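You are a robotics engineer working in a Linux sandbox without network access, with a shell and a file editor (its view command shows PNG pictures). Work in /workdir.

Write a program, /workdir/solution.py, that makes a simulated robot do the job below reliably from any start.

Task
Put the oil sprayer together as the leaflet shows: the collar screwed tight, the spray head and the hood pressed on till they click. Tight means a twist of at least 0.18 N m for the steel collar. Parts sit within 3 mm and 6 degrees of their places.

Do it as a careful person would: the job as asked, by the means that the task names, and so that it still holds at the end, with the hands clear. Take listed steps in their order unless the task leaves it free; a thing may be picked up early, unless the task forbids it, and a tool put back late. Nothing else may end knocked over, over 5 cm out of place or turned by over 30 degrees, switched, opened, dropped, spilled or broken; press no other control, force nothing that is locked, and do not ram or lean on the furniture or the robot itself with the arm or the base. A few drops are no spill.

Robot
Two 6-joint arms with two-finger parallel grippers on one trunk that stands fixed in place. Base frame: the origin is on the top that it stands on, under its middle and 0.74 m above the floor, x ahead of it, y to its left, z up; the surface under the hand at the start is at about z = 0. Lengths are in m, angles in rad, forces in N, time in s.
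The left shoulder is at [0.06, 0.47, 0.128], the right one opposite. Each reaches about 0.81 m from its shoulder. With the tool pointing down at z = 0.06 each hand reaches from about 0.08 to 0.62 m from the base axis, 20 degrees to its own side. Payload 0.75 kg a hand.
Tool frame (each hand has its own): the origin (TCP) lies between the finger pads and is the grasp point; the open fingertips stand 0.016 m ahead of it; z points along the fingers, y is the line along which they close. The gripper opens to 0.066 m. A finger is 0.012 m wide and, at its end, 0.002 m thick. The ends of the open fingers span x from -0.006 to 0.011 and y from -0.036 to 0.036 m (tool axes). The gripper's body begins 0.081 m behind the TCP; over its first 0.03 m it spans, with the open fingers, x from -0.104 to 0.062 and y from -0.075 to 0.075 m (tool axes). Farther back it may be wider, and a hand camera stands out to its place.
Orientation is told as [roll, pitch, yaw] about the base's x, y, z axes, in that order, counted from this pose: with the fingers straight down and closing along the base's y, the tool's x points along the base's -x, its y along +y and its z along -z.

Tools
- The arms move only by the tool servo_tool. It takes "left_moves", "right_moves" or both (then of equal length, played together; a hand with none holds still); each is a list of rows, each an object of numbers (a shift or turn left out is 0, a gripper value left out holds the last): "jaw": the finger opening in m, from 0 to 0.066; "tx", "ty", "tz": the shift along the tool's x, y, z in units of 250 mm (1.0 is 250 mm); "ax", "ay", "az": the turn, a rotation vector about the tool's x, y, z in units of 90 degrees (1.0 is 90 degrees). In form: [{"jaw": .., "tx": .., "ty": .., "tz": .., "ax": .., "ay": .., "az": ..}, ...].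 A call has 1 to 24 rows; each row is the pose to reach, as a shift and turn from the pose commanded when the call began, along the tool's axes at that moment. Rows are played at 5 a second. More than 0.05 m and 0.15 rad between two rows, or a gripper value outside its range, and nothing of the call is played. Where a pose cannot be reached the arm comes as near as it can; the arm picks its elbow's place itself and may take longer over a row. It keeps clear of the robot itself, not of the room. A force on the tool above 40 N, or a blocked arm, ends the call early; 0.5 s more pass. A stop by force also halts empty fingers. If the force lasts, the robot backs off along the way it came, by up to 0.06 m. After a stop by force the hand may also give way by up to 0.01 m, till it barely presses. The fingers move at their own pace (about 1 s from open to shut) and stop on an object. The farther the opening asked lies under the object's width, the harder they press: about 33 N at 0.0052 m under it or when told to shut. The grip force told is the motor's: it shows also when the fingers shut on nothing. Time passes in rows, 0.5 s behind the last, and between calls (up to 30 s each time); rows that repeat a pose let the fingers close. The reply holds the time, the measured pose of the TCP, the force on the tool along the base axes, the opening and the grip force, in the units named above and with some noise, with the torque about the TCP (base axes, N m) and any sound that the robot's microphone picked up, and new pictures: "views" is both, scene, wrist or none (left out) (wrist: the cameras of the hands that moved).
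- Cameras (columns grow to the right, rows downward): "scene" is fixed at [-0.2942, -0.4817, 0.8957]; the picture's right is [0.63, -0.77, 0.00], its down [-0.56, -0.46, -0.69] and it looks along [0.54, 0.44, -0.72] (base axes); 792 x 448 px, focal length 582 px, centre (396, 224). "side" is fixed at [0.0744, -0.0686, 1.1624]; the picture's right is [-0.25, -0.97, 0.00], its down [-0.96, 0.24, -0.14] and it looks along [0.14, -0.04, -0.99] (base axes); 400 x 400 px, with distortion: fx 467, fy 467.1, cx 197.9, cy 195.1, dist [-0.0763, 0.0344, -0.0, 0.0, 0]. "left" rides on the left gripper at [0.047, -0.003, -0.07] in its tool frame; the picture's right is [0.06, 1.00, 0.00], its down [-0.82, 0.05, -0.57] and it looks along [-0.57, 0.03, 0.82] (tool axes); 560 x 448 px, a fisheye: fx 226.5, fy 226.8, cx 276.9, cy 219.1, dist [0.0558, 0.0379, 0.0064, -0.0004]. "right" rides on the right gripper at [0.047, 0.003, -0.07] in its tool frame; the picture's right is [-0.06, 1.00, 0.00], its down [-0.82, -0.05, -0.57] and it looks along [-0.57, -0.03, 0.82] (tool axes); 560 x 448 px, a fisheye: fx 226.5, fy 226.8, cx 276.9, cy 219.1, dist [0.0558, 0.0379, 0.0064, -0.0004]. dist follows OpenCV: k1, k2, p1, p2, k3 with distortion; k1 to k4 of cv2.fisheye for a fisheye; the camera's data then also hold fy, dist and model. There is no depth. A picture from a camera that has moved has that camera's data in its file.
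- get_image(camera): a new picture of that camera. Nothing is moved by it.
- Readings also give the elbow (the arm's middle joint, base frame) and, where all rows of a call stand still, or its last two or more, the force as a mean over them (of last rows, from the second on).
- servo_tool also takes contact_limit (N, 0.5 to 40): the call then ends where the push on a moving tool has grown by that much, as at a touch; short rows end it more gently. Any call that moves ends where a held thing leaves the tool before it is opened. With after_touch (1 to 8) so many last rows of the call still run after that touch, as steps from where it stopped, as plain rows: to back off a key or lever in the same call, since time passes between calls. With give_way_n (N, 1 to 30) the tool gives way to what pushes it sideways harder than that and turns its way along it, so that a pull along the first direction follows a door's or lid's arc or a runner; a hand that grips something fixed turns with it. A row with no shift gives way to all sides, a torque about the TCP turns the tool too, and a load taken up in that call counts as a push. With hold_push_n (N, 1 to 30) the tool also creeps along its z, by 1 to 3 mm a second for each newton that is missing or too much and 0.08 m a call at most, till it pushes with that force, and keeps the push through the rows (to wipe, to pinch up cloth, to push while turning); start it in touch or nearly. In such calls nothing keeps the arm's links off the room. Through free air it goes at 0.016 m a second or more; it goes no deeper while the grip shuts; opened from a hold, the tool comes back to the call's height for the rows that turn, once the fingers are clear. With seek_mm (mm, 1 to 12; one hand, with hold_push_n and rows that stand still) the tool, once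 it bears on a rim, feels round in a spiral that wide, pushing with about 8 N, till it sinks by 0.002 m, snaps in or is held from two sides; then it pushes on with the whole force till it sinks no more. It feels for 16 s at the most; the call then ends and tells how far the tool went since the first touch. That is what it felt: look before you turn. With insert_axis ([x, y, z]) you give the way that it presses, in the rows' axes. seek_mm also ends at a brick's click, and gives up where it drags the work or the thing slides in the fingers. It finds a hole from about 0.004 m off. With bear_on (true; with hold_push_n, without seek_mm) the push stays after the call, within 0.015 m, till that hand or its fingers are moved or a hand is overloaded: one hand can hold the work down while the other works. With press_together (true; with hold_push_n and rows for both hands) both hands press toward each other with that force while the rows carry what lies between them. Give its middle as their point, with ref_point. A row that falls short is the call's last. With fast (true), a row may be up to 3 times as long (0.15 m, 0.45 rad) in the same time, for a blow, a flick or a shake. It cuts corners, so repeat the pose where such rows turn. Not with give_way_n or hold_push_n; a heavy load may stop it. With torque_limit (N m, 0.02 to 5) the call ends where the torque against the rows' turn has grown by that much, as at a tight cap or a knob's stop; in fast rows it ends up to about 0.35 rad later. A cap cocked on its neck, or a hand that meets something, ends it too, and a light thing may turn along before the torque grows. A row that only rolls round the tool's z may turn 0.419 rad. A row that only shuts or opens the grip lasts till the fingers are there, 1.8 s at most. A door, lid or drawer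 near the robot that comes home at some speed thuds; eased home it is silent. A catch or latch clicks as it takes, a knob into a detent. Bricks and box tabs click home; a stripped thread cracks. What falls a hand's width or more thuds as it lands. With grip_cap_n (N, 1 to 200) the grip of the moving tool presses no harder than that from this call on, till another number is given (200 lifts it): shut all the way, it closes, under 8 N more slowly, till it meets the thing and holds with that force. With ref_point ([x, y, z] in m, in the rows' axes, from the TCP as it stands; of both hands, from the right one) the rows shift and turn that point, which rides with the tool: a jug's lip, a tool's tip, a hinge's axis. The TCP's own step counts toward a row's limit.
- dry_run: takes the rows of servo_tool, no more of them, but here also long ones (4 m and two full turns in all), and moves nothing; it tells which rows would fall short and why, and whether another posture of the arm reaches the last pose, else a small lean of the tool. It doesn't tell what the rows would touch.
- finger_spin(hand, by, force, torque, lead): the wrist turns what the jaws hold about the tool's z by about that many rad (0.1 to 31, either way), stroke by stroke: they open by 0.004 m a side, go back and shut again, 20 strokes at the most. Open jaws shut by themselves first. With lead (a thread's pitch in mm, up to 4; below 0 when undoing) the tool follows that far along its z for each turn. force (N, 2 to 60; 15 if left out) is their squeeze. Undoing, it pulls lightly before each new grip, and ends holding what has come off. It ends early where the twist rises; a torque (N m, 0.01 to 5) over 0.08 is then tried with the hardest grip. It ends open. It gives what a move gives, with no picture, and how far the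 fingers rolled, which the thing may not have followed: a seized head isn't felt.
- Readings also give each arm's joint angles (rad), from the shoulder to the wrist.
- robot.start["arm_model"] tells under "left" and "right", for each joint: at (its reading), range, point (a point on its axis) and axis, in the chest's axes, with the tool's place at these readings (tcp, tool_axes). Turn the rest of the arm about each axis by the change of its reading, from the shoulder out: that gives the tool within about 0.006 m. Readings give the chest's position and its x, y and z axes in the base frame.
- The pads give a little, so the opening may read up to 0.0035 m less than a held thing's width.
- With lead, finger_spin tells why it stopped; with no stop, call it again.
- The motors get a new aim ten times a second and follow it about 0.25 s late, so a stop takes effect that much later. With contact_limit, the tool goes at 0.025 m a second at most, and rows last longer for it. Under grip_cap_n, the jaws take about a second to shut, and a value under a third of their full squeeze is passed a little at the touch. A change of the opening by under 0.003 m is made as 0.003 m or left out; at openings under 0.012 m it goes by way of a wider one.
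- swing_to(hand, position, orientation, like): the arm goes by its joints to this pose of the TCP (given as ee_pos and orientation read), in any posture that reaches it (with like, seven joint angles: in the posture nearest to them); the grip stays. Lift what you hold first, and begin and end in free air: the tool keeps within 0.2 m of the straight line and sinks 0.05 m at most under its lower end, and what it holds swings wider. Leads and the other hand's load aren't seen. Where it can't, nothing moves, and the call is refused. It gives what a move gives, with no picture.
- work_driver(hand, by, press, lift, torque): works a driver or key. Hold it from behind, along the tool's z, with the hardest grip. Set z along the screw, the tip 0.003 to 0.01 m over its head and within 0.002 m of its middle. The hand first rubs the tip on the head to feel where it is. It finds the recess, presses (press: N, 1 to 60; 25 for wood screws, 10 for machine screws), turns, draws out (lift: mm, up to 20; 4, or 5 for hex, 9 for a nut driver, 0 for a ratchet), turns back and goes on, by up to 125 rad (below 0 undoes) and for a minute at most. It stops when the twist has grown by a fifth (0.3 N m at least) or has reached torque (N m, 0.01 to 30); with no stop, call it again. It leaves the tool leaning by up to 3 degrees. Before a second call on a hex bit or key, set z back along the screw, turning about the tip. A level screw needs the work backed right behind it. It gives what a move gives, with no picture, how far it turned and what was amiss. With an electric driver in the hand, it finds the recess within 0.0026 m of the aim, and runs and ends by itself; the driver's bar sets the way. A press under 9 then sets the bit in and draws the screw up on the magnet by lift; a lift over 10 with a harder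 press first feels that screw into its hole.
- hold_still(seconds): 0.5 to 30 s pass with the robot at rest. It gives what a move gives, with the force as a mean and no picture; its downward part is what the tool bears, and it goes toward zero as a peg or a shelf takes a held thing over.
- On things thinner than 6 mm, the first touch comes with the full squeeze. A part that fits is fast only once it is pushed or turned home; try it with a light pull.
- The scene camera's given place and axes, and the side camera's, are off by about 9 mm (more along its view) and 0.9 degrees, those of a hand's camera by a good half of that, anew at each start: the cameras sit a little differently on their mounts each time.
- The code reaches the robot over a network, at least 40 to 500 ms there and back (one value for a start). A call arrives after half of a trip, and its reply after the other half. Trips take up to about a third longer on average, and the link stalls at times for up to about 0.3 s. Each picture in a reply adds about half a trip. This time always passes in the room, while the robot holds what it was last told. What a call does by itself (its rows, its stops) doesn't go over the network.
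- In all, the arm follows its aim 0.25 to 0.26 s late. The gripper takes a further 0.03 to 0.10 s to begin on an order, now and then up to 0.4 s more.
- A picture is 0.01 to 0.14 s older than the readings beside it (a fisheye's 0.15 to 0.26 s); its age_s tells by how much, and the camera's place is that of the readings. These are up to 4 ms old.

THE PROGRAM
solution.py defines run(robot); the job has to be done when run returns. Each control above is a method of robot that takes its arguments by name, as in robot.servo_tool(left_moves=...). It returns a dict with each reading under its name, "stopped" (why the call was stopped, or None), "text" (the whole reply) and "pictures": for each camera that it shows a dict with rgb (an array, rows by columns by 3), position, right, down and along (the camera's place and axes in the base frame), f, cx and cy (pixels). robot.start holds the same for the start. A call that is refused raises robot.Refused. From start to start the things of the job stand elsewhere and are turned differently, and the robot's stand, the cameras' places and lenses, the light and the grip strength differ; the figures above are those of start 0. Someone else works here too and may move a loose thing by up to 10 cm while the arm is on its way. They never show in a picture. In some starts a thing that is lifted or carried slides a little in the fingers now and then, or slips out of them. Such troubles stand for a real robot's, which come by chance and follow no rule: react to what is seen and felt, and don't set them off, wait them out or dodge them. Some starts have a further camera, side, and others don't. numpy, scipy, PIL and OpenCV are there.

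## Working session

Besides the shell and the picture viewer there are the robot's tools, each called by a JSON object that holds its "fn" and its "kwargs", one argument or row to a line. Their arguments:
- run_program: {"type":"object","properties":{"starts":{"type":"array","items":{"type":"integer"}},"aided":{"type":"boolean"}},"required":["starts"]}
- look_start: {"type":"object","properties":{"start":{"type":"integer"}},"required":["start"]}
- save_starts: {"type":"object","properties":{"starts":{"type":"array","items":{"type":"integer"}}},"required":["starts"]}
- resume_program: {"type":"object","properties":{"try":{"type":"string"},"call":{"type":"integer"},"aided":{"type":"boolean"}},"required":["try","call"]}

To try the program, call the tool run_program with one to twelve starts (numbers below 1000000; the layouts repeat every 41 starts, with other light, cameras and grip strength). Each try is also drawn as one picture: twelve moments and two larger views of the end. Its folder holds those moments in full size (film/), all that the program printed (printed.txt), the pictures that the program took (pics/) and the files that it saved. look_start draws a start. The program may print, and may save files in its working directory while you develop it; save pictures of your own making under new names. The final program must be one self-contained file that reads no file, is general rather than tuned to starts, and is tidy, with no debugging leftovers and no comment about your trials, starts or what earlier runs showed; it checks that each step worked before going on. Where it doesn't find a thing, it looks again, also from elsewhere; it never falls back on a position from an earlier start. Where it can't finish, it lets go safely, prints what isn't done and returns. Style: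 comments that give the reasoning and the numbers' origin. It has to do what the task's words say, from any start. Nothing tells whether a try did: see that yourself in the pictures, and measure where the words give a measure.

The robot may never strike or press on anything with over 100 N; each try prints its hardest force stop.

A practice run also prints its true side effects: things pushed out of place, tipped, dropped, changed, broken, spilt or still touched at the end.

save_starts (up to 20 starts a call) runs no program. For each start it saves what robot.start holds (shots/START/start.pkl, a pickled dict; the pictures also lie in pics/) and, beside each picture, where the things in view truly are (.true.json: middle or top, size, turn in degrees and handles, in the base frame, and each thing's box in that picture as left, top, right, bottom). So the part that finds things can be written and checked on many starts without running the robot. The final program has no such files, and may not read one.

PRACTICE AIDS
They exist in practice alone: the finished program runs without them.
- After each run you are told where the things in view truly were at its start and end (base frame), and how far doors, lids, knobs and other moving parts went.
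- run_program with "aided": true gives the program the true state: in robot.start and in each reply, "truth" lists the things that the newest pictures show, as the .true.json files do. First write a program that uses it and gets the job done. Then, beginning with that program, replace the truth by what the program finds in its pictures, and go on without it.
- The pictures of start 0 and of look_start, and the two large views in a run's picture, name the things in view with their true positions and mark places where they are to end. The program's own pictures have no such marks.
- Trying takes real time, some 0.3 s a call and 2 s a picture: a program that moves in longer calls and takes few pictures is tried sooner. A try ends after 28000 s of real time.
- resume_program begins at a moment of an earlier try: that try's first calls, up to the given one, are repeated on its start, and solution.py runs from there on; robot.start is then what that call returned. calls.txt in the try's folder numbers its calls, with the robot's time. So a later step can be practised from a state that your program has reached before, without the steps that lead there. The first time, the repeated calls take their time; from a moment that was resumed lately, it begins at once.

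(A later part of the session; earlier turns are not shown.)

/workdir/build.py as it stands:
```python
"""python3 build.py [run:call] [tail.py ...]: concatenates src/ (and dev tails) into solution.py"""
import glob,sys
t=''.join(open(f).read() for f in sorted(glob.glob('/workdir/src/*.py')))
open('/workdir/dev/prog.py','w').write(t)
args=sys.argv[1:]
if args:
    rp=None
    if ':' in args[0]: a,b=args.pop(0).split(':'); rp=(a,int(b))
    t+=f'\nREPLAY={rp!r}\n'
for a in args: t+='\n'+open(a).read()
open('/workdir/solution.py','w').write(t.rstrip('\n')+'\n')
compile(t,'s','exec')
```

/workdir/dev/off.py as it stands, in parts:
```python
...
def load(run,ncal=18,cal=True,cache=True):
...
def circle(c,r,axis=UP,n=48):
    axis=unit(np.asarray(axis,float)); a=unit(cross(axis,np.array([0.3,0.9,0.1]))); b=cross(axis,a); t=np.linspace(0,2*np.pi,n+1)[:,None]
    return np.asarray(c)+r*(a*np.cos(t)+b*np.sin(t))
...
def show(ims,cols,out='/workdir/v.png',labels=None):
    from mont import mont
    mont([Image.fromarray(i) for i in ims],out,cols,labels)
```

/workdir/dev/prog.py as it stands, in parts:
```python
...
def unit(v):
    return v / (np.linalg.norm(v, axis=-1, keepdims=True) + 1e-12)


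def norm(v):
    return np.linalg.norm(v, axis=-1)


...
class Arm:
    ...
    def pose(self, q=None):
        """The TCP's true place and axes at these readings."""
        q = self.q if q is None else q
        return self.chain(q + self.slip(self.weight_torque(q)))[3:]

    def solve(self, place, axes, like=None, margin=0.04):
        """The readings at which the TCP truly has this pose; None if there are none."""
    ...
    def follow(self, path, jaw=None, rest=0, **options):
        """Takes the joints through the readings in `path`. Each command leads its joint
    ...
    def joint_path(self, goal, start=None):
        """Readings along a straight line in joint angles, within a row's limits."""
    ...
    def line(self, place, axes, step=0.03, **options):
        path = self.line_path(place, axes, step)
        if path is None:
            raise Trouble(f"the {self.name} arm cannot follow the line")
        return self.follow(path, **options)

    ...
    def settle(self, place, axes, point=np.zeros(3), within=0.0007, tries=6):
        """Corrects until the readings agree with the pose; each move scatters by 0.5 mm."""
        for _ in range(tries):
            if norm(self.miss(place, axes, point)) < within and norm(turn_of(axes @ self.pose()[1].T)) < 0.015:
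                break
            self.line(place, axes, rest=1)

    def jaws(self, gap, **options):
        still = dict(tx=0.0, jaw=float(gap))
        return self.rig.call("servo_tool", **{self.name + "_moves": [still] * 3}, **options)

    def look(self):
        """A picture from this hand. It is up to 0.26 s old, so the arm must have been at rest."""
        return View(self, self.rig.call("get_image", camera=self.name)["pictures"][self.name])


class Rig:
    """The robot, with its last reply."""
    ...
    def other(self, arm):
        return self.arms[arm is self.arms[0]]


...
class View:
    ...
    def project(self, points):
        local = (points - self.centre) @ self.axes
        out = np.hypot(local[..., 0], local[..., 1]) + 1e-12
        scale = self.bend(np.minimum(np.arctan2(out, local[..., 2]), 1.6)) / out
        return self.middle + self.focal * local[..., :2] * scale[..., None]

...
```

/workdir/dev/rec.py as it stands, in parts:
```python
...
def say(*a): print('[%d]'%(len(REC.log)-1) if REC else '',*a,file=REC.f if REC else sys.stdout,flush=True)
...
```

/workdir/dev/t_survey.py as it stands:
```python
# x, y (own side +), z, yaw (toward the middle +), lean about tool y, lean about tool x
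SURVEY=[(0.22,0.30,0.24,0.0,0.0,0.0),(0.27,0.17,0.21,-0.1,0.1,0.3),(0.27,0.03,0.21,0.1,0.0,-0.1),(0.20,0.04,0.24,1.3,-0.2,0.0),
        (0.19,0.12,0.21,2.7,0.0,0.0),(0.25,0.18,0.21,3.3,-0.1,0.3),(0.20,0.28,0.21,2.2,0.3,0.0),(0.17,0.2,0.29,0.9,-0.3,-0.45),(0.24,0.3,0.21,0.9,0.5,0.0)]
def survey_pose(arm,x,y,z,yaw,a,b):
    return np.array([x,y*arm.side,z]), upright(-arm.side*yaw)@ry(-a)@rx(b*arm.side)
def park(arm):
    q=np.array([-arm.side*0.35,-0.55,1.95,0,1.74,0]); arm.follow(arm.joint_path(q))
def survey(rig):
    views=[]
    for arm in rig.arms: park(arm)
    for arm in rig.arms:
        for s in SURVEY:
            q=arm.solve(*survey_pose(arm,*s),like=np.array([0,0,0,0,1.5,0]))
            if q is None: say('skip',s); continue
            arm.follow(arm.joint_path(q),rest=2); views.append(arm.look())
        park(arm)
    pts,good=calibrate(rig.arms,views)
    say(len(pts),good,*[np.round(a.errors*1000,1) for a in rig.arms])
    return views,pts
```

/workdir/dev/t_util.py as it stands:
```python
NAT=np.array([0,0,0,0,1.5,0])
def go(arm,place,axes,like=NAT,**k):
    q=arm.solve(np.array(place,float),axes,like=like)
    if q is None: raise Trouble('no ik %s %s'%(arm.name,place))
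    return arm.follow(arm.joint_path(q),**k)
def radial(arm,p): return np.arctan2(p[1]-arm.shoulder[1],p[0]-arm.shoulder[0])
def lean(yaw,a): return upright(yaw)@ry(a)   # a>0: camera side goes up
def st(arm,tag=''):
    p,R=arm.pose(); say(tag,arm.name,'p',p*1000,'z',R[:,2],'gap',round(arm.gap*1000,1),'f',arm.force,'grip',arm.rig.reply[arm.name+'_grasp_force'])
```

View /workdir/v.png

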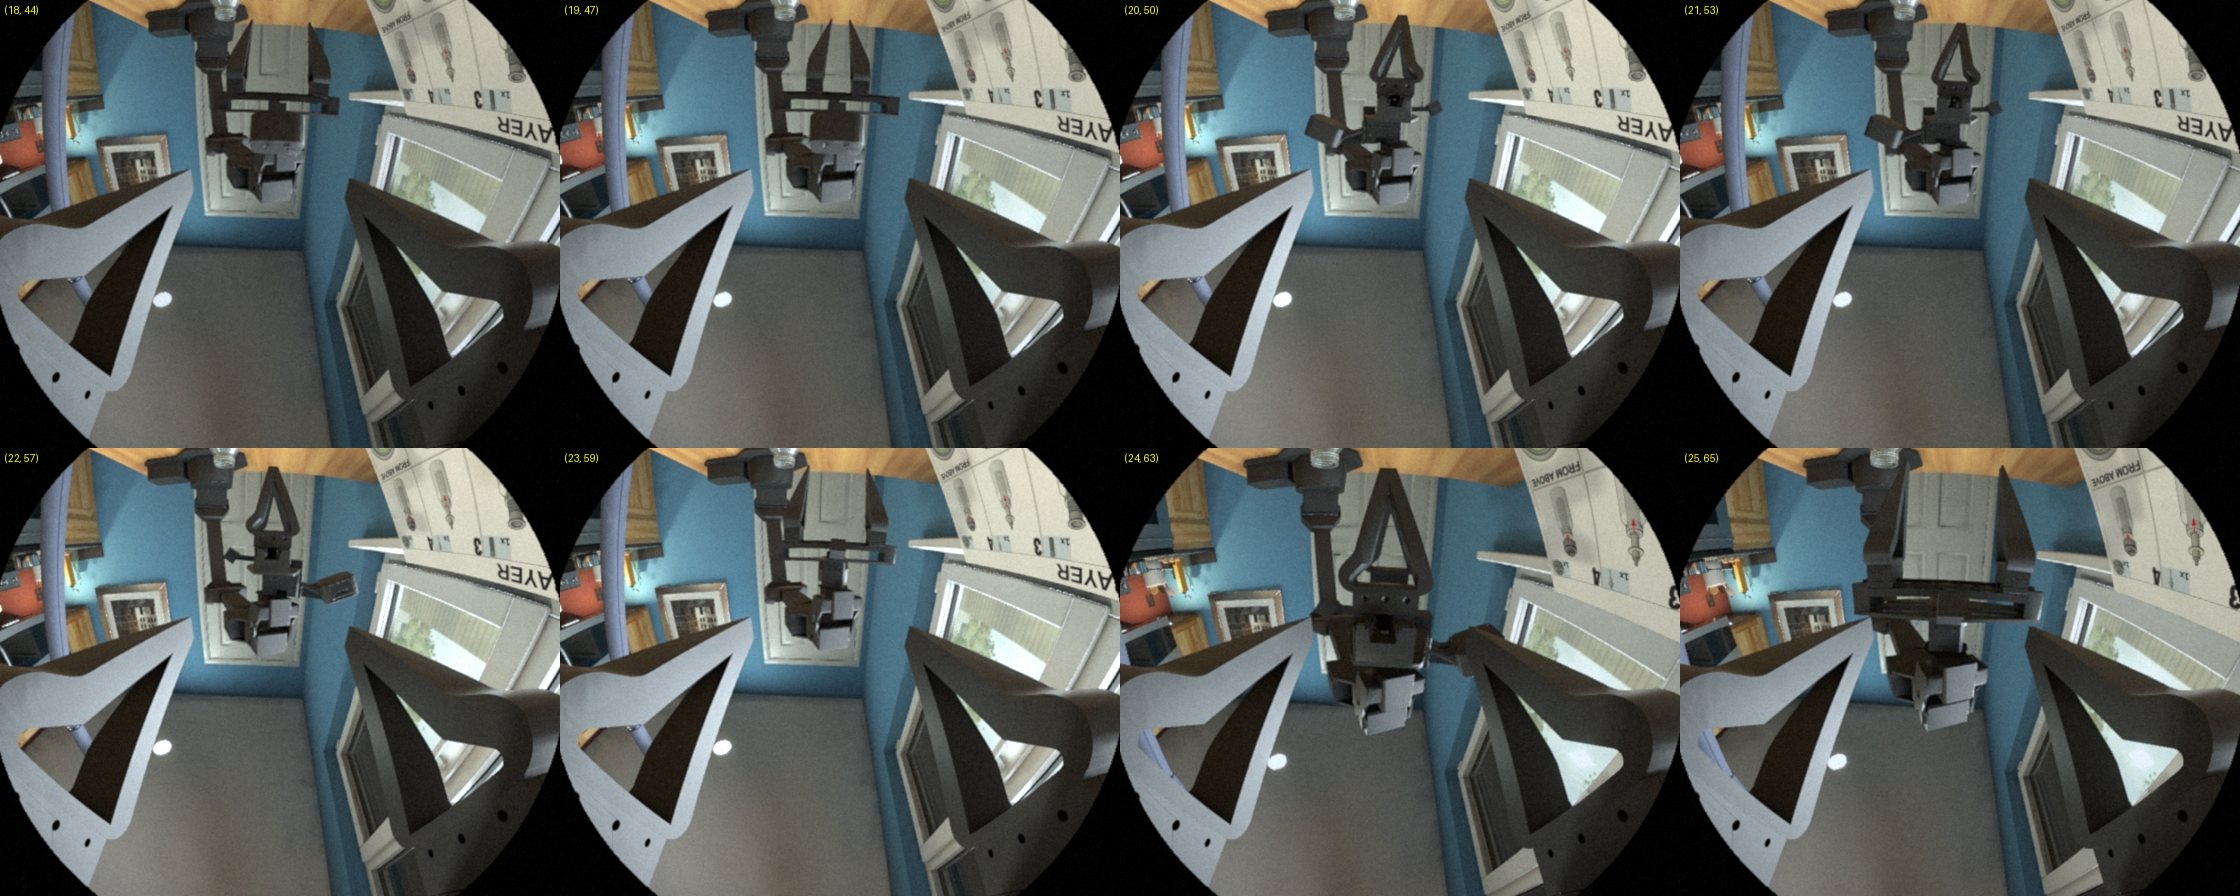

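View /workdir/v2.png

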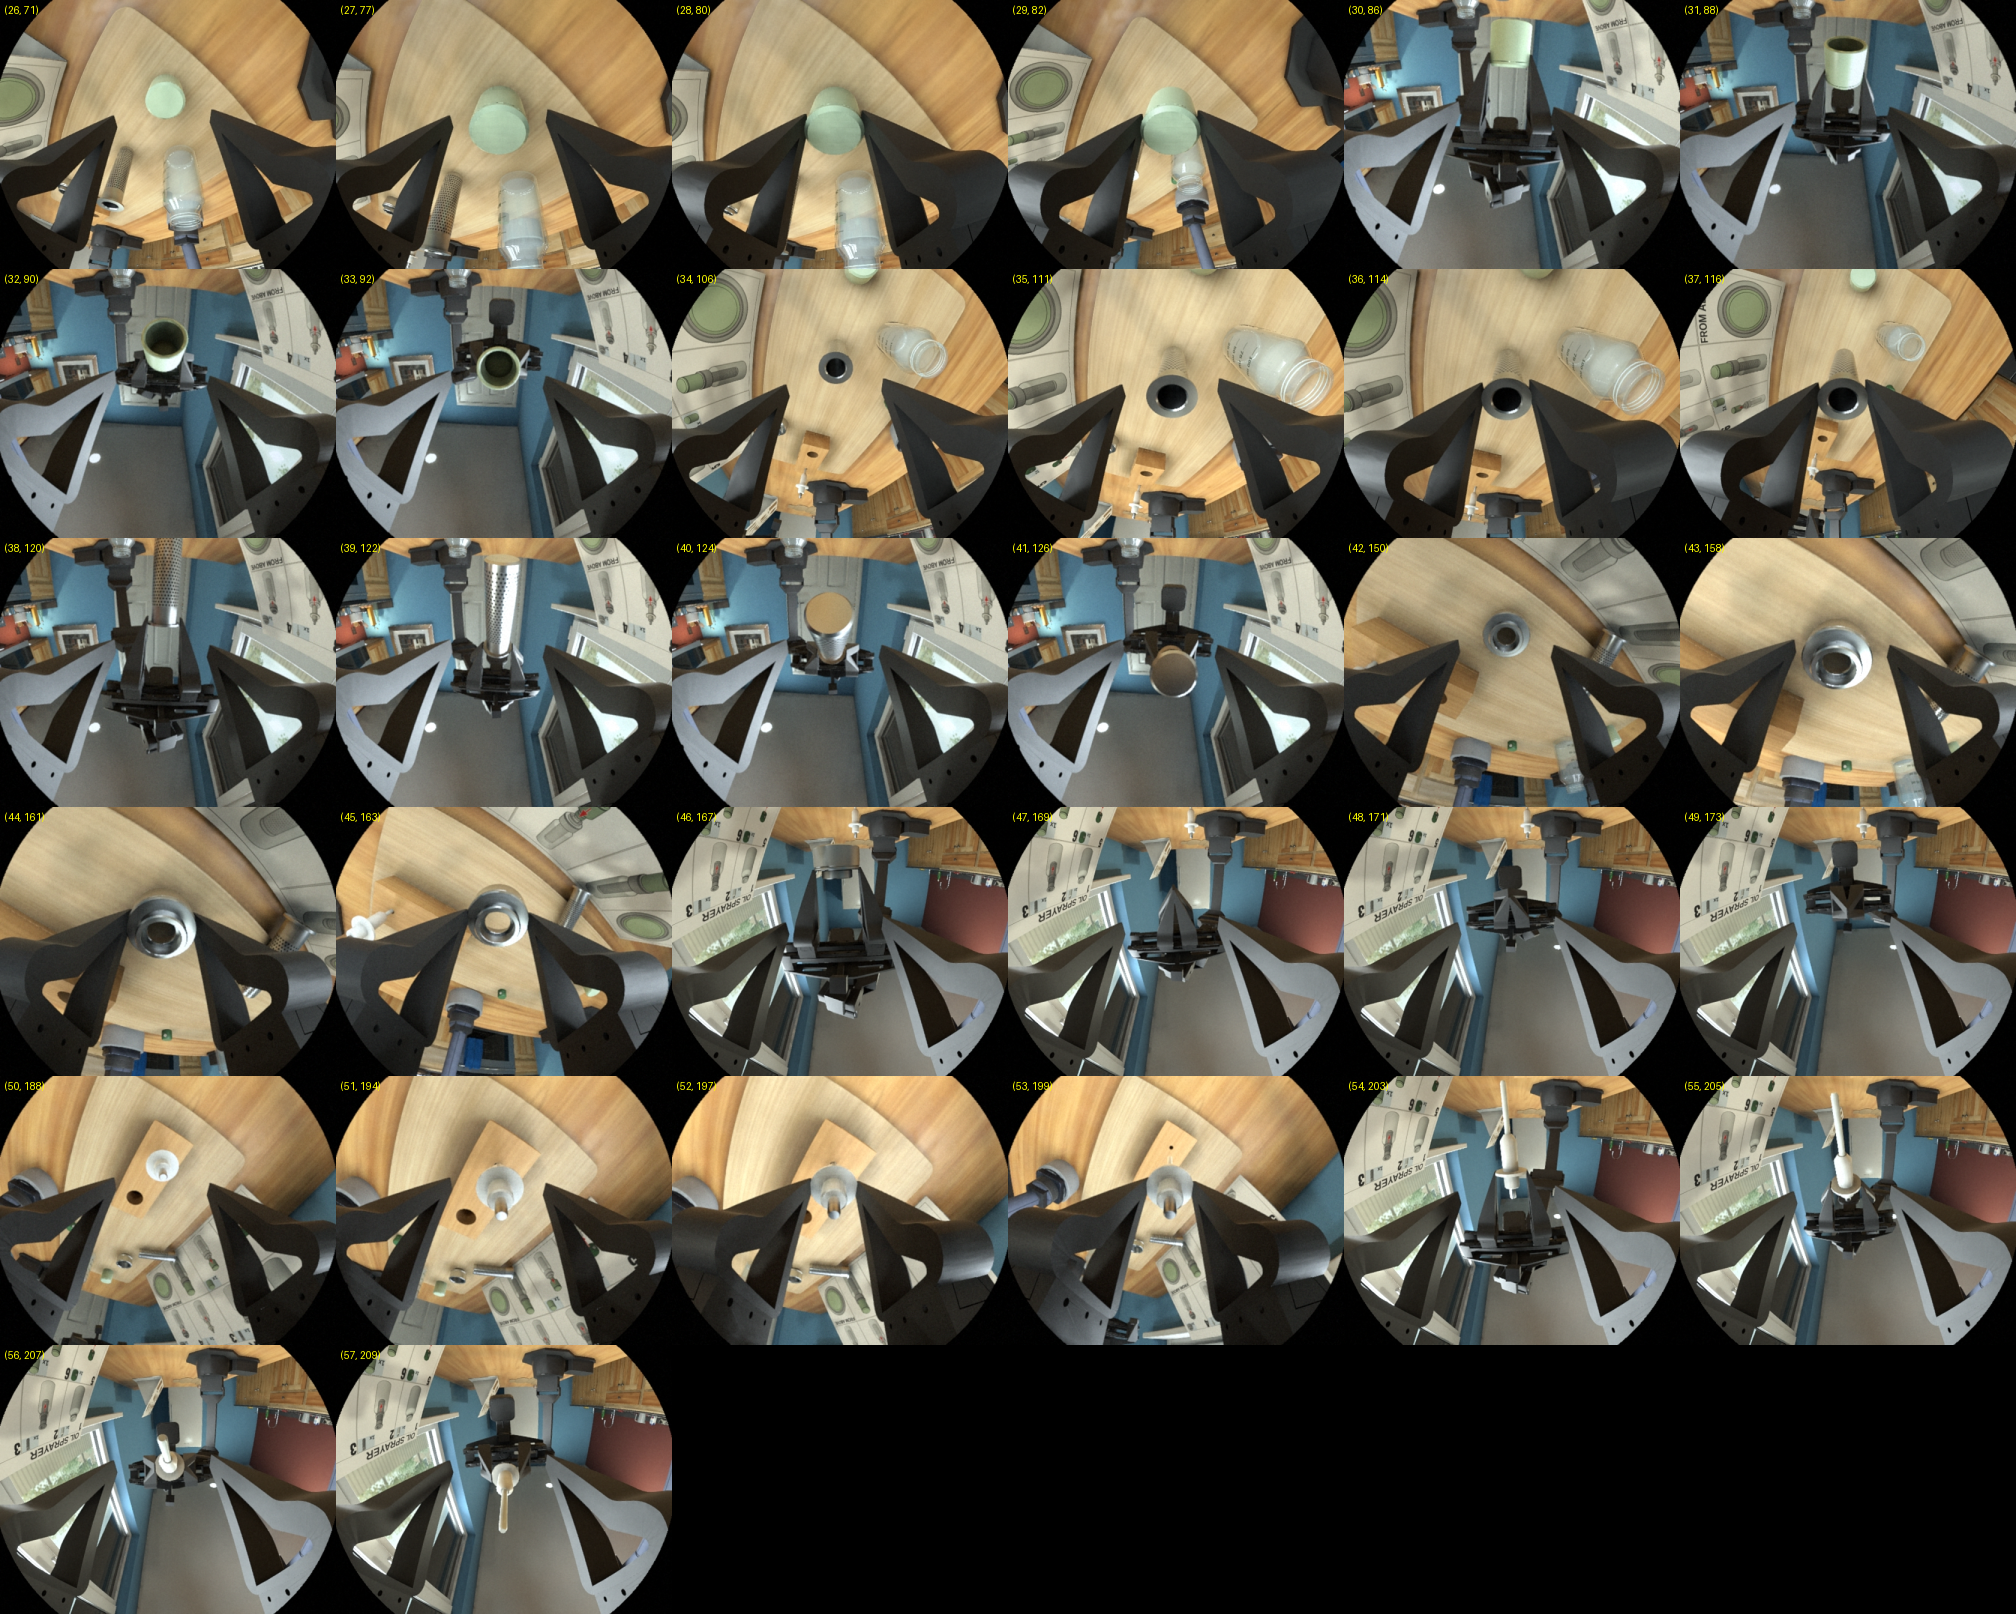

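```bash
cd /workdir && cat >> dev/off.py <<'EOF'
def rect(view,o,ex,ey,xr,yr,s=4,step=10,gain=1.0,gamma=1.0,curves=()):
    """picture on the plane o+x*ex+y*ey (mm ranges), s px per mm"""
    x=np.arange(xr[0]*s,xr[1]*s)/s; y=np.arange(yr[0]*s,yr[1]*s)/s
    P=view.project(o+x[None,:,None]/1000*ex+y[:,None,None]/1000*ey).astype('f4')
    im=cv2.remap(view.rgb,P[...,0],P[...,1],cv2.INTER_CUBIC)
    im=np.clip(255*(im/255.*gain)**gamma,0,255).astype('u1')
    if step:
        for gx in range(int(np.ceil(xr[0]/step))*step,int(xr[1]),step):
            cv2.putText(im,str(gx),(int((gx-xr[0])*s)-8,im.shape[0]-4),0,0.33,(255,255,0))
            for gy in range(int(np.ceil(yr[0]/step))*step,int(yr[1]),step):
                cv2.circle(im,(int((gx-xr[0])*s),int((gy-yr[0])*s)),1,(255,0,0) if gx and gy else (0,255,255),-1)
        for gy in range(int(np.ceil(yr[0]/step))*step,int(yr[1]),step): cv2.putText(im,str(gy),(0,int((gy-yr[0])*s)+3),0,0.33,(255,255,0))
    return im
def other_pose(rig,v):
    i=1-rig.arms.index(v.arm); return rig.arms[i].pose(v.both[i][0])
EOF
python3 - <<'EOF'
import sys; sys.path.insert(0,'dev')
from off import *
rig,views,pts=load('008_start10')
ims=[]
for i,ax in((22,0),(20,0),(24,0),(18,1),(19,1),(25,1)):
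    v=views[i]; p,R=other_pose(rig,v)
    print(R.T@(v.centre-p))
    ims.append(rect(v,p,R[:,ax],R[:,2],(-130,110),(-230,30),s=2.8,step=20,gain=1.3,gamma=0.7))
show(ims,3)
EOF
```

```text
[-0.0032  0.3017 -0.0706]
[ 0.0001 -0.3014 -0.077 ]
[-0.004   0.1887 -0.0331]
[-0.2996  0.0037 -0.0904]
[-0.2989  0.003  -0.0896]
[ 0.1859  0.0061 -0.0488]
```

View /workdir/v.png

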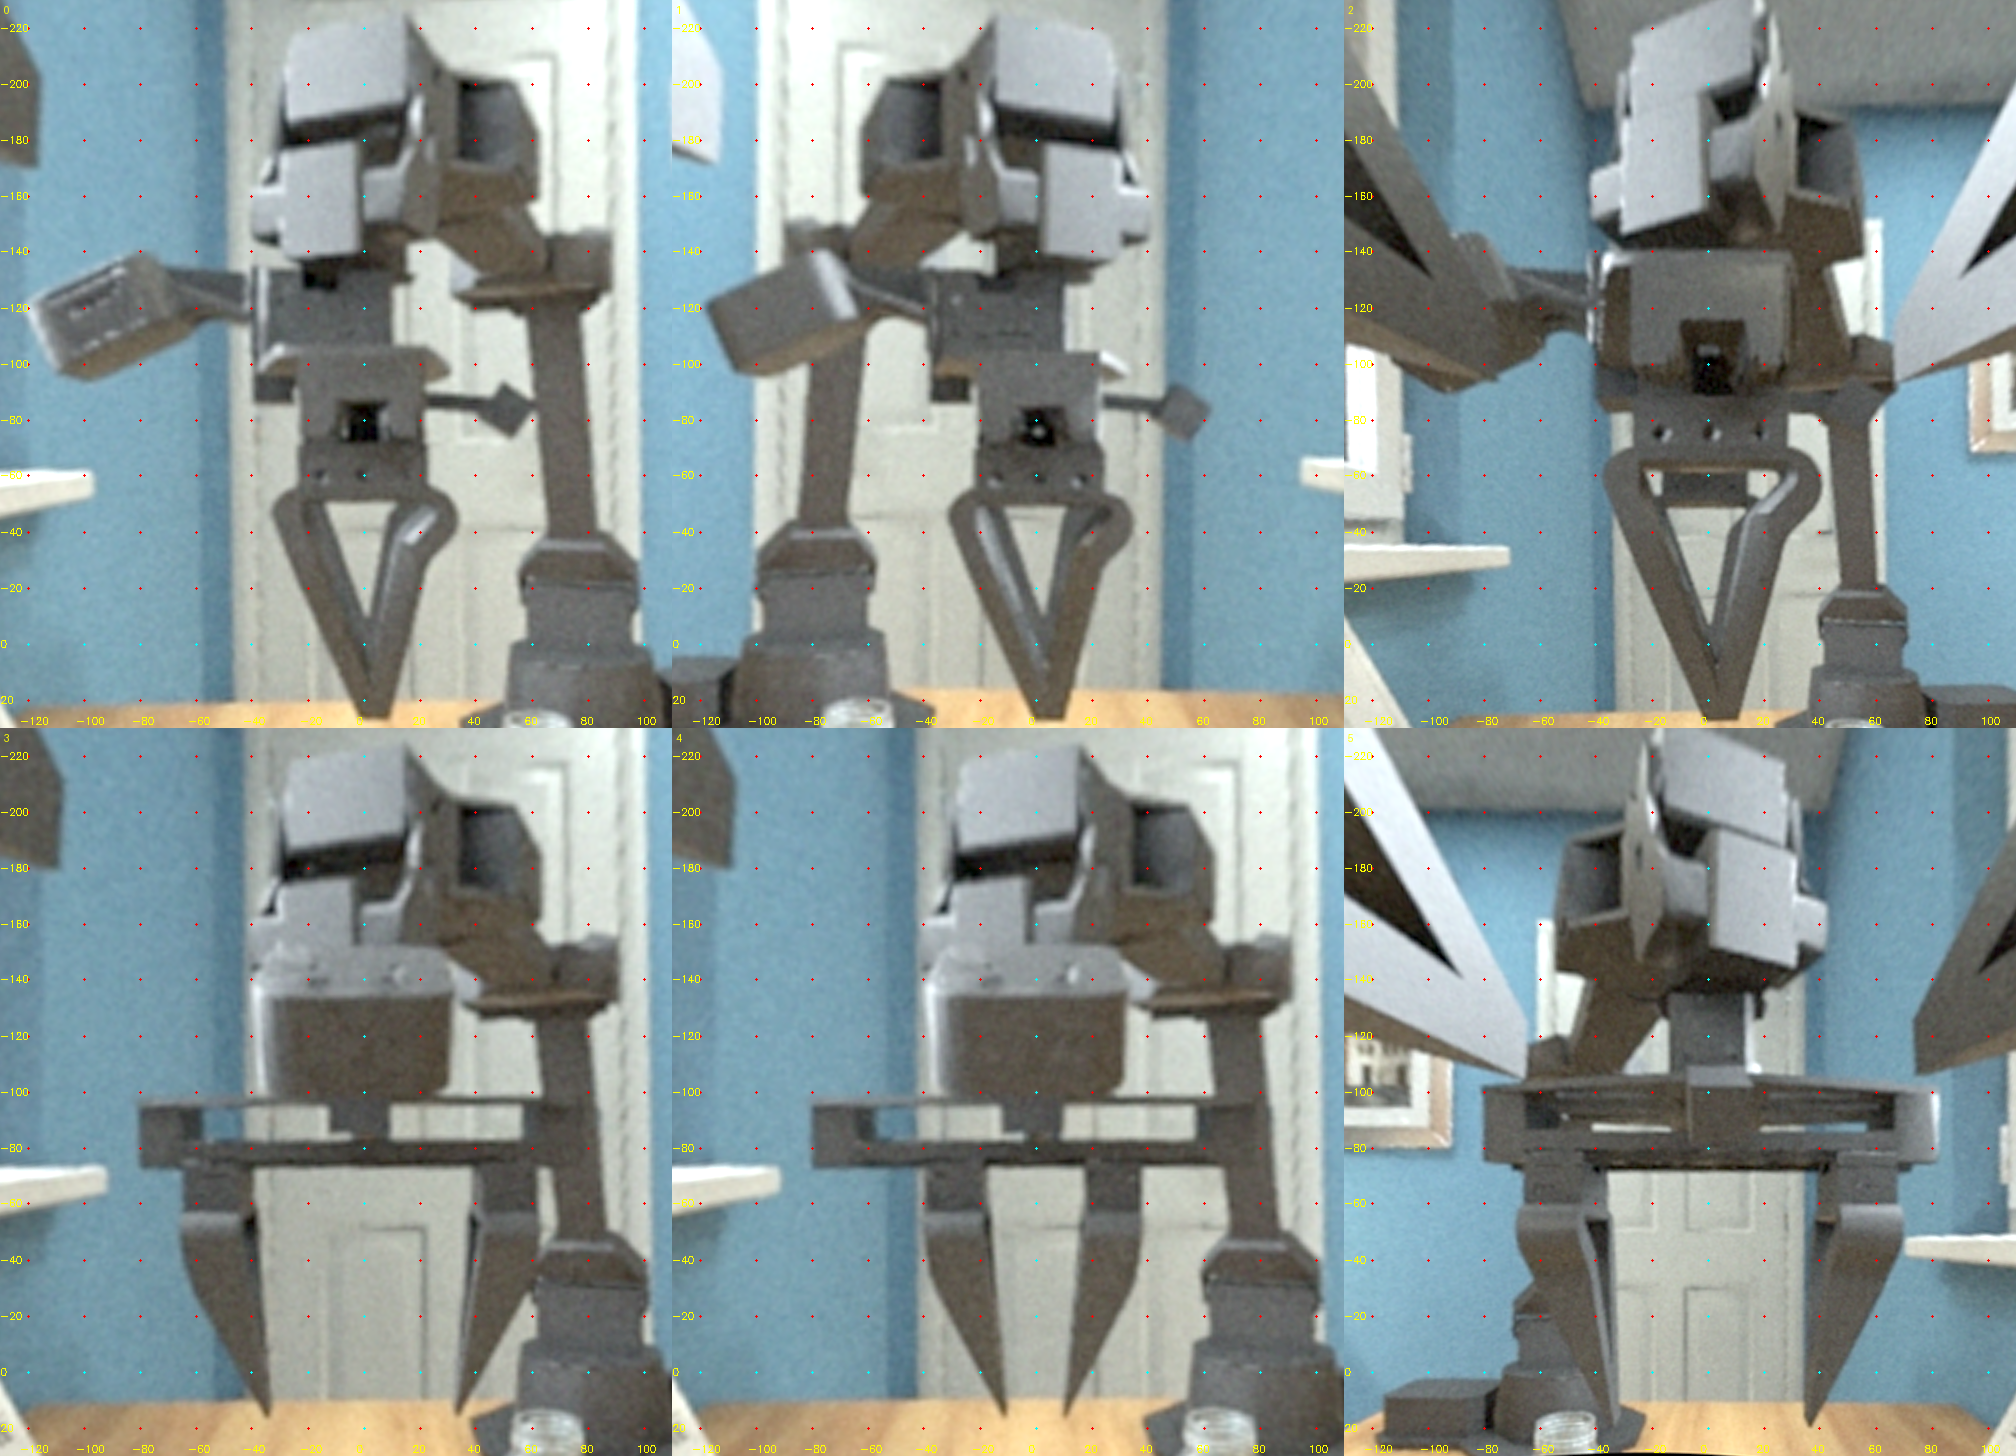

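```bash
cd /workdir && python3 - <<'EOF'
import sys; sys.path.insert(0,'dev')
from off import *
rig,views,pts=load('008_start10')
ims=[]
for i in (30,31,38,39,46,54,55,32):
    v=views[i]; p,R=other_pose(rig,v)
    print(R.T@(v.centre-p))
    ims.append(rect(v,p,R[:,1],R[:,2],(-35,35),(-30,120),s=7,step=10,gain=1.0,gamma=0.8))
show(ims,4)
EOF
```

```text
[ 0.1398 -0.0001  0.0088]
[0.1181 0.0008 0.0941]
[0.1375 0.0004 0.0321]
[0.1009 0.0011 0.1286]
[0.1408 0.0033 0.0144]
[0.1399 0.0028 0.0497]
[0.1021 0.0056 0.1225]
[0.0544 0.0004 0.144 ]
```

View /workdir/v.png

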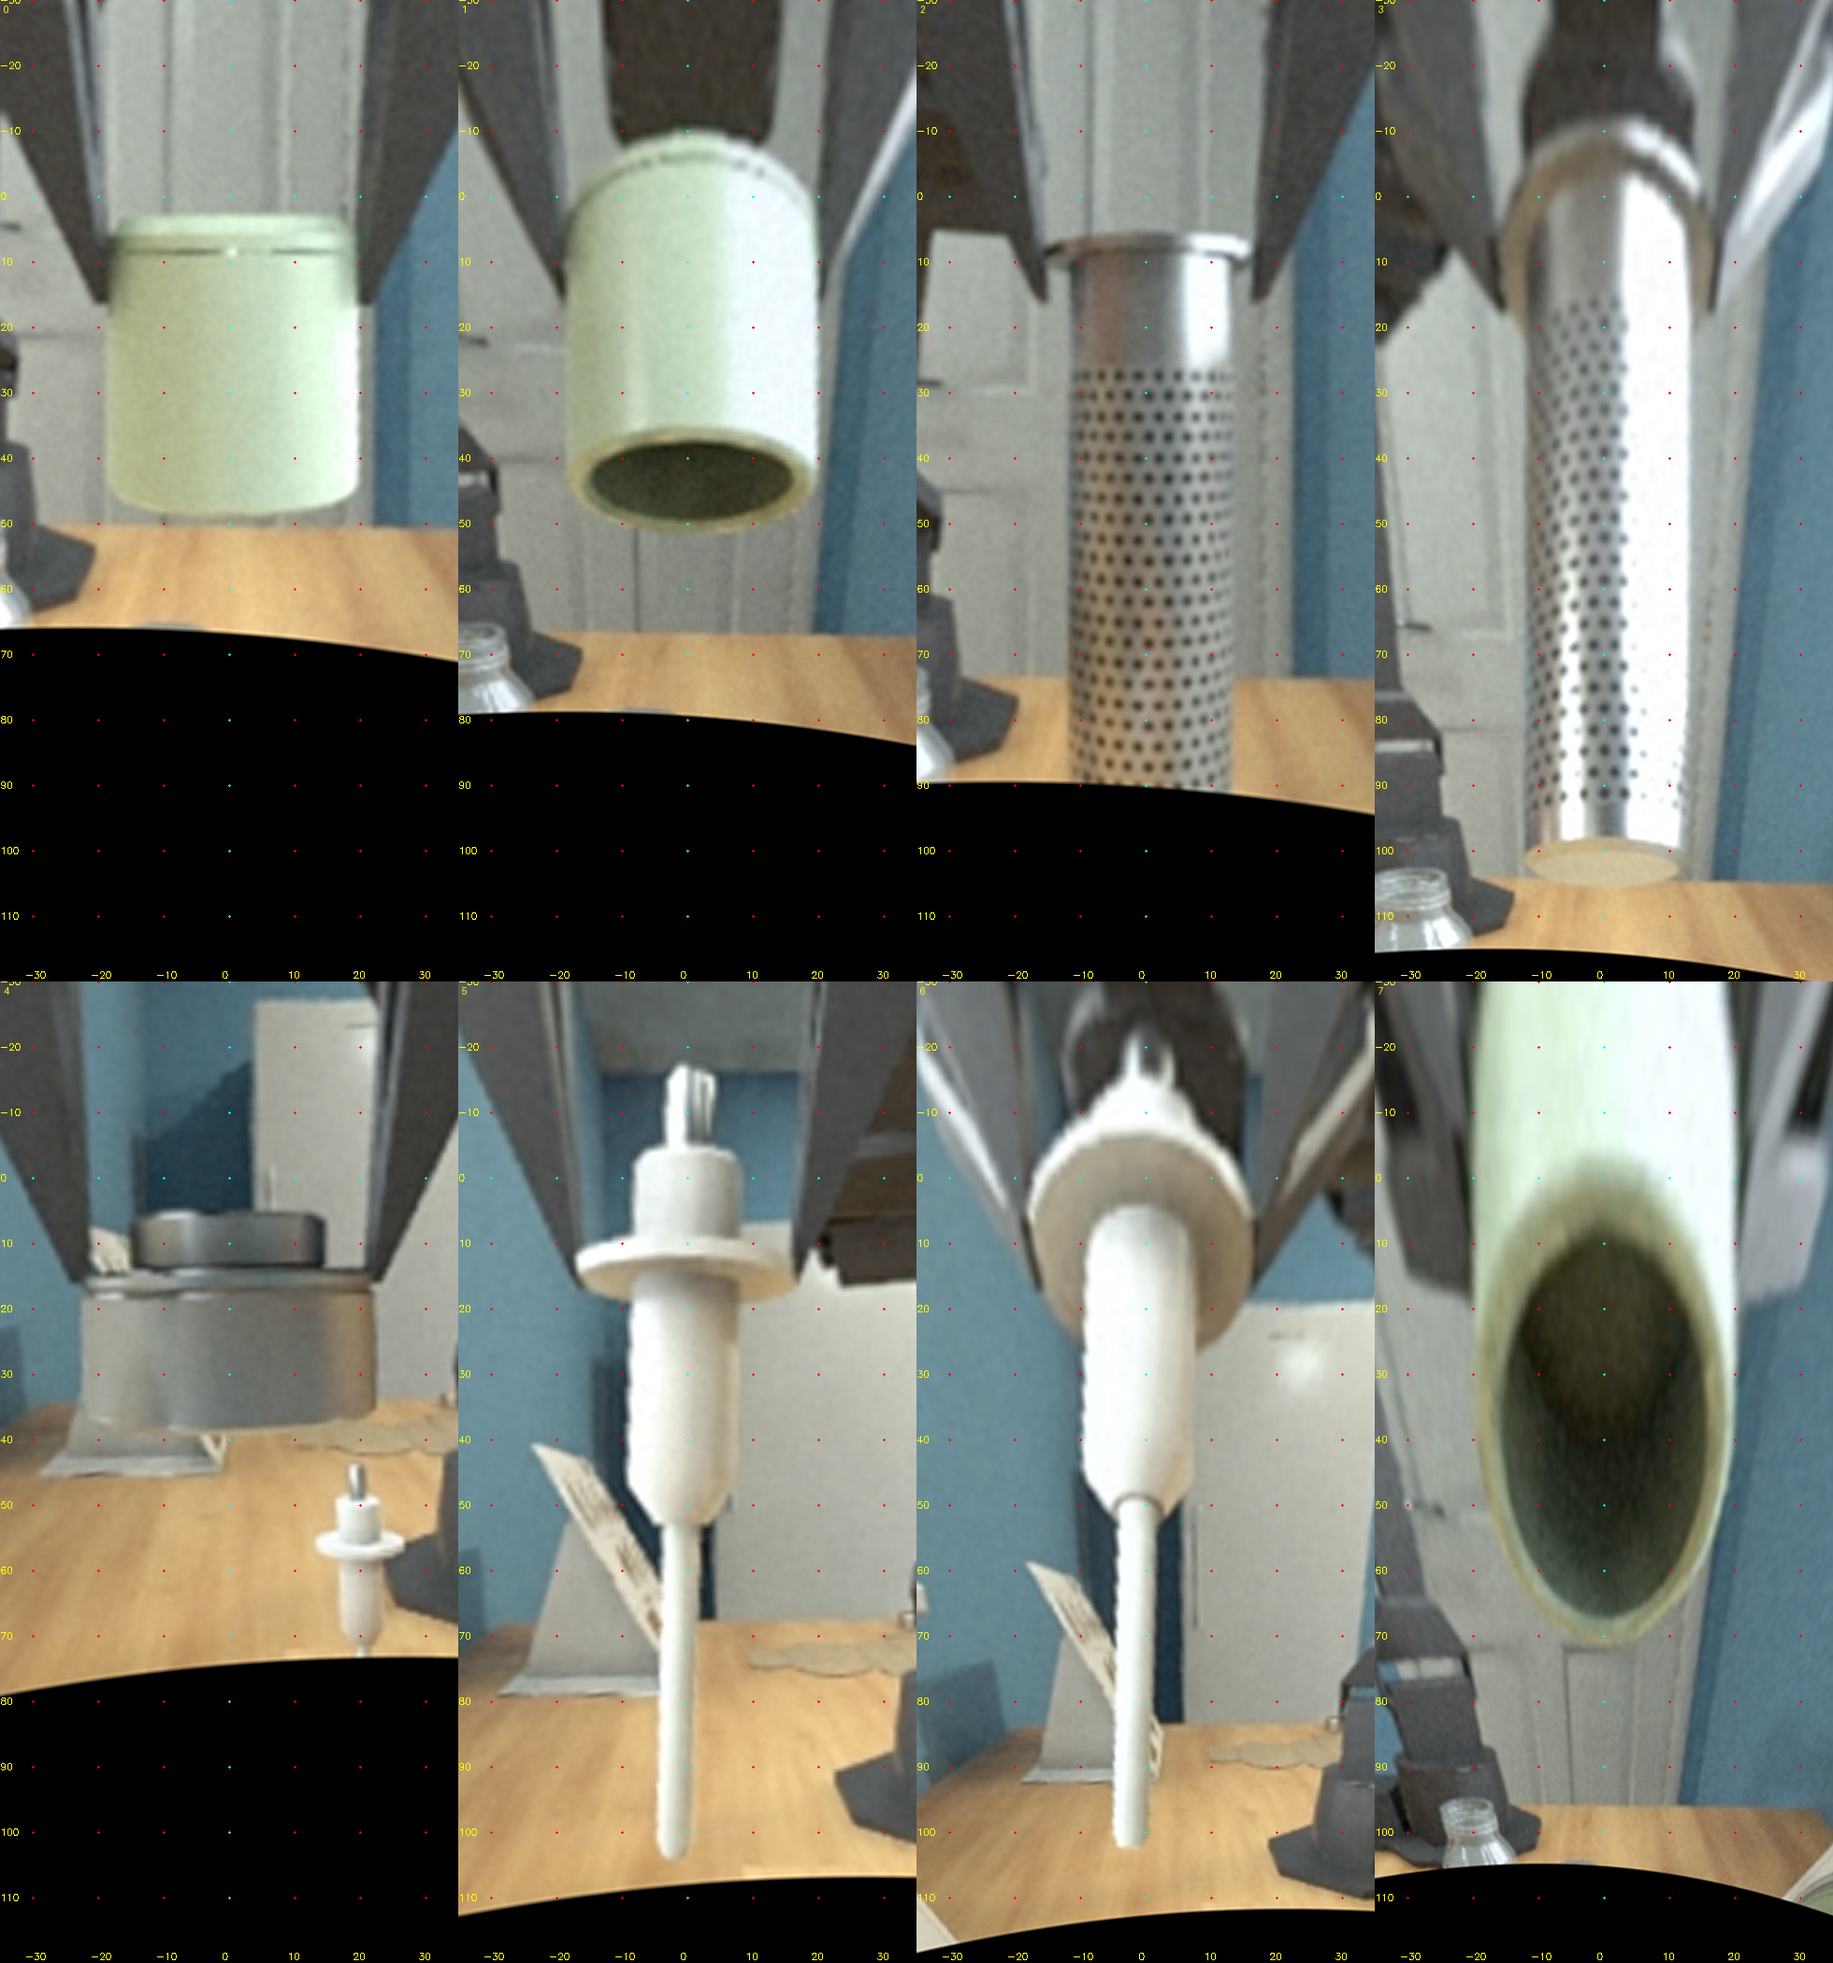

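```bash
cd /workdir && cat > dev/t3.py <<'EOF'
@recorded
def run(robot):
    rig=Rig(robot); views,pts=survey(rig); L,R=rig.arms
    off=np.array([-0.0045,0,-0.002])
    def observer(o,d=0.055,z=0.24):
        go(o,[0.25,o.side*(d+0.08),z+0.02],lean(-o.side*np.pi/2,-np.pi/2+0.2)); o.line(np.array([0.25,o.side*d,z]),lean(-o.side*np.pi/2,-np.pi/2+0.2),rest=2)
    def show(w,name,xy,ztip,zs=0.22,yaw=None,tilt=0.0,leans=(0,0.6,1.3),to=None):
        o=rig.other(w); p=np.r_[xy,ztip]+off; yaw=radial(w,p) if yaw is None else yaw
        A=lean(yaw,tilt); p=p-0.016*A[:,2]-0.0025*A[:,0]
        go(w,np.r_[p[:2]-0.03*np.array([np.cos(radial(w,p)),np.sin(radial(w,p))]),0.2],A)
        w.line(p+[0,0,0.05],A,rest=2); w.look()
        w.line(p,A,step=0.01); w.settle(p,A); st(w,name+' at'); w.look()
        w.jaws(0.0); w.jaws(0.0); st(w,name+' gripped'); w.look()
        w.line(p+[0,0,0.1],A,step=0.02,rest=1); w.look()
        up=np.r_[w.shoulder[:2]+unit(p[:2]-w.shoulder[:2])*min(0.48,norm(p[:2]-w.shoulder[:2])),0.26]
        w.line(up,A)
        for a in leans:
            q=w.solve(np.array([0.25,-w.side*0.0+w.side*0.01*a,zs+0.02*a]),lean(w.side*np.pi/2,a),like=NAT)
            if q is None: say('no',a); continue
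            w.follow(w.joint_path(q),rest=2); o.look(); st(w,name+' shown')
        if to is not None: p=p+np.r_[np.subtract(to,xy),0]
        go(w,up,A); w.line(p+[0,0,0.1],A); w.line(p+[0,0,0.02],A); w.line(p+[0,0,0.001],A,step=0.005); w.settle(p+[0,0,0.001],A)
        w.jaws(0.066); w.jaws(0.066); w.line(p+[0,0,0.1],A); w.line(up,A); park(w)
    observer(L,0.075)
    show(R,'bottle',[0.164,-0.158],0.112,zs=0.255,yaw=1.2,leans=(0,0.3),to=[0.14,-0.24])
    observer(L)
    show(R,'head',[0.104,-0.053],0.019,yaw=2.6)
    park(L); observer(R)
    show(L,'collar',[0.303,0.091],0.017,yaw=-2.6)
EOF
python3 build.py 007_start10:40 dev/rec.py dev/t_survey.py dev/t_util.py dev/t3.py
```

```text
(no output)
```

{"fn": "resume_program", "kwargs": {
  "try": "007_start10",
  "call": 40
}}

```text
start 10: the program ran to its end; ended at 215 s after 79 calls; force stops 0; side effects: none; picture: runs/009_start10/film.png
truly, at the start (base frame, m): glass sprayer bottle middle [0.164, -0.158, 0.068], turned 107.0 degrees; steel filter tube middle [0.237, -0.111, 0.059], turned 103.0 degrees; white spray pump middle [0.209, 0.206, 0.076], turned -90.0 degrees; steel collar middle [0.303, 0.091, 0.027], turned -162.0 degrees; green spray head middle [0.104, -0.053, 0.022], turned 142.0 degrees; pale green hood middle [0.25, -0.229, 0.032], turned -12.0 degrees; oil sprayer leaflet middle [0.473, 0.027, 0.133], turned -90.0 degrees; drying block middle [0.208, 0.165, 0.032], turned -90.0 degrees; small maple board middle [0.208, 0.0, 0.006], turned -90.0 degrees
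truly, at the end (base frame, m): glass sprayer bottle middle [0.14, -0.24, 0.068], turned 107.0 degrees; steel filter tube middle [0.237, -0.111, 0.059], turned 103.0 degrees; white spray pump middle [0.209, 0.206, 0.076], turned -90.0 degrees; steel collar middle [0.303, 0.091, 0.027], turned -162.0 degrees; green spray head middle [0.104, -0.053, 0.022], turned 142.0 degrees; pale green hood middle [0.25, -0.229, 0.032], turned -12.0 degrees; small maple board middle [0.208, 0.0, 0.006], turned -90.0 degrees; drying block middle [0.208, 0.165, 0.032], turned -90.0 degrees; oil sprayer leaflet middle [0.473, 0.027, 0.133], turned -90.0 degrees
EXC obot,n)(**k)
           ~~~~~~~~~~~~~~~~~~^^^^^
           ~~~~~~~~~~~~^^
Refused: row 1 steps farther than a row can; nothing moved
```

```bash
cd /workdir && cat runs/009_start10/out.txt | cut -c1-250; python3 - <<'EOF'
import sys; sys.path.insert(0,'dev')
from off import *
rig,views,pts=load('009_start10')
print(len(views))
show([cv2.resize(v.rgb,None,fx=0.6,fy=0.6,interpolation=cv2.INTER_AREA) for v in views[18:]],5,out='v2.png',labels=[(i,v.k) for i,v in enumerate(views)][18:])
EOF
```

```text
[40] 1625 0.626487163431434 [ -4.4   7.9   4.7  12.6  22.  -63.6  -2.3   3.4   2.4  -4.5  -5.3  -2.4  -0.1  -0.6  -0.1] [ 1.6 13.7 -8.  -6.3 33.8 69.1  0.5  2.8  6.1 -2.6  0.1  1.7 -0.1  0.2 -0.8]
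[52] bottle at right p [ 160.385  -155.3449  125.6322] z [-0.0021  0.0049 -1.    ] gap 65.9 f [ 3.  13.3  0.1] grip 0.0
[55] bottle gripped right p [ 160.277  -155.84    125.7183] z [-0.0021  0.005  -1.    ] gap 33.2 f [ 3.8 11.6  0.1] grip 32.7
[62] bottle shown right p [250.5968   0.212  253.8541] z [-0.0005  0.0004 -1.    ] gap 33.2 f [ -9.8 -24.8 -15. ] grip 33.2
[64] bottle shown right p [247.1381  -4.3864 262.6279] z [-0.0034  0.2956 -0.9553] gap 33.2 f [10.6 24.7 10.1] grip 33.1
[91] head at right p [ 95.9692 -51.5824  53.0849] z [ 0.0012 -0.0043 -1.    ] gap 65.9 f [0.3 3.  5. ] grip 0.1
[94] head gripped right p [ 96.558  -52.3514  52.3082] z [ 0.0011 -0.0068 -1.    ] gap 0.0 f [ 1.7 -3.6  2.5] grip 24.2
[101] head shown right p [249.2391   0.7667 218.6338] z [-0.0068 -0.0018 -1.    ] gap 0.0 f [ -9.3 -22.6 -10.2] grip 24.1
[103] head shown right p [250.3821  -7.1549 234.9854] z [ 0.0015  0.5701 -0.8216] gap 0.0 f [ 8.8 18.5  5.6] grip 24.2
[105] head shown right p [248.6102 -14.7178 246.7825] z [ 0.0005  0.9651 -0.2618] gap 0.0 f [10.3 13.3 -1.4] grip 24.3
[118]    REFUSED servo_tool row 1 steps farther than a row can; nothing moved
[118] Traceback (most recent call last):
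  File "solution.py", line 427, in run
    try: fn(REC)
         ~~^^^^^
  File "solution.py", line 488, in run
    show(R,'head',[0.104,-0.053],0.019,yaw=2.6)
    ~~~~^^^^^^^^^^^^^^^^^^^^^^^^^^^^^^^^^^^^^^^
  File "solution.py", line 484, in show
    w.jaws(0.066); w.jaws(0.066); w.line(p+[0,0,0.1],A); w.line(up,A); park(w)
                                  ~~~~~~^^^^^^^^^^^^^^^
  File "solution.py", line 238, in line
    return self.follow(path, **options)
           ~~~~~~~~~~~^^^^^^^^^^^^^^^^^
  File "solution.py", line 201, in follow
    reply = self.rig.call("servo_tool", **{self.name + "_moves": self.rows(aims, jaw)}, **options)
  File "solution.py", line 269, in call
    reply = getattr(self.robot, tool)(**arguments)
  File "solution.py", line 412, in f
    try: r=getattr(s.robot,n)(**k)
           ~~~~~~~~~~~~~~~~~~^^^^^
           ~~~~~~~~~~~~^^
Refused: row 1 steps farther than a row can; nothing moved

[118] real time 97
31
```

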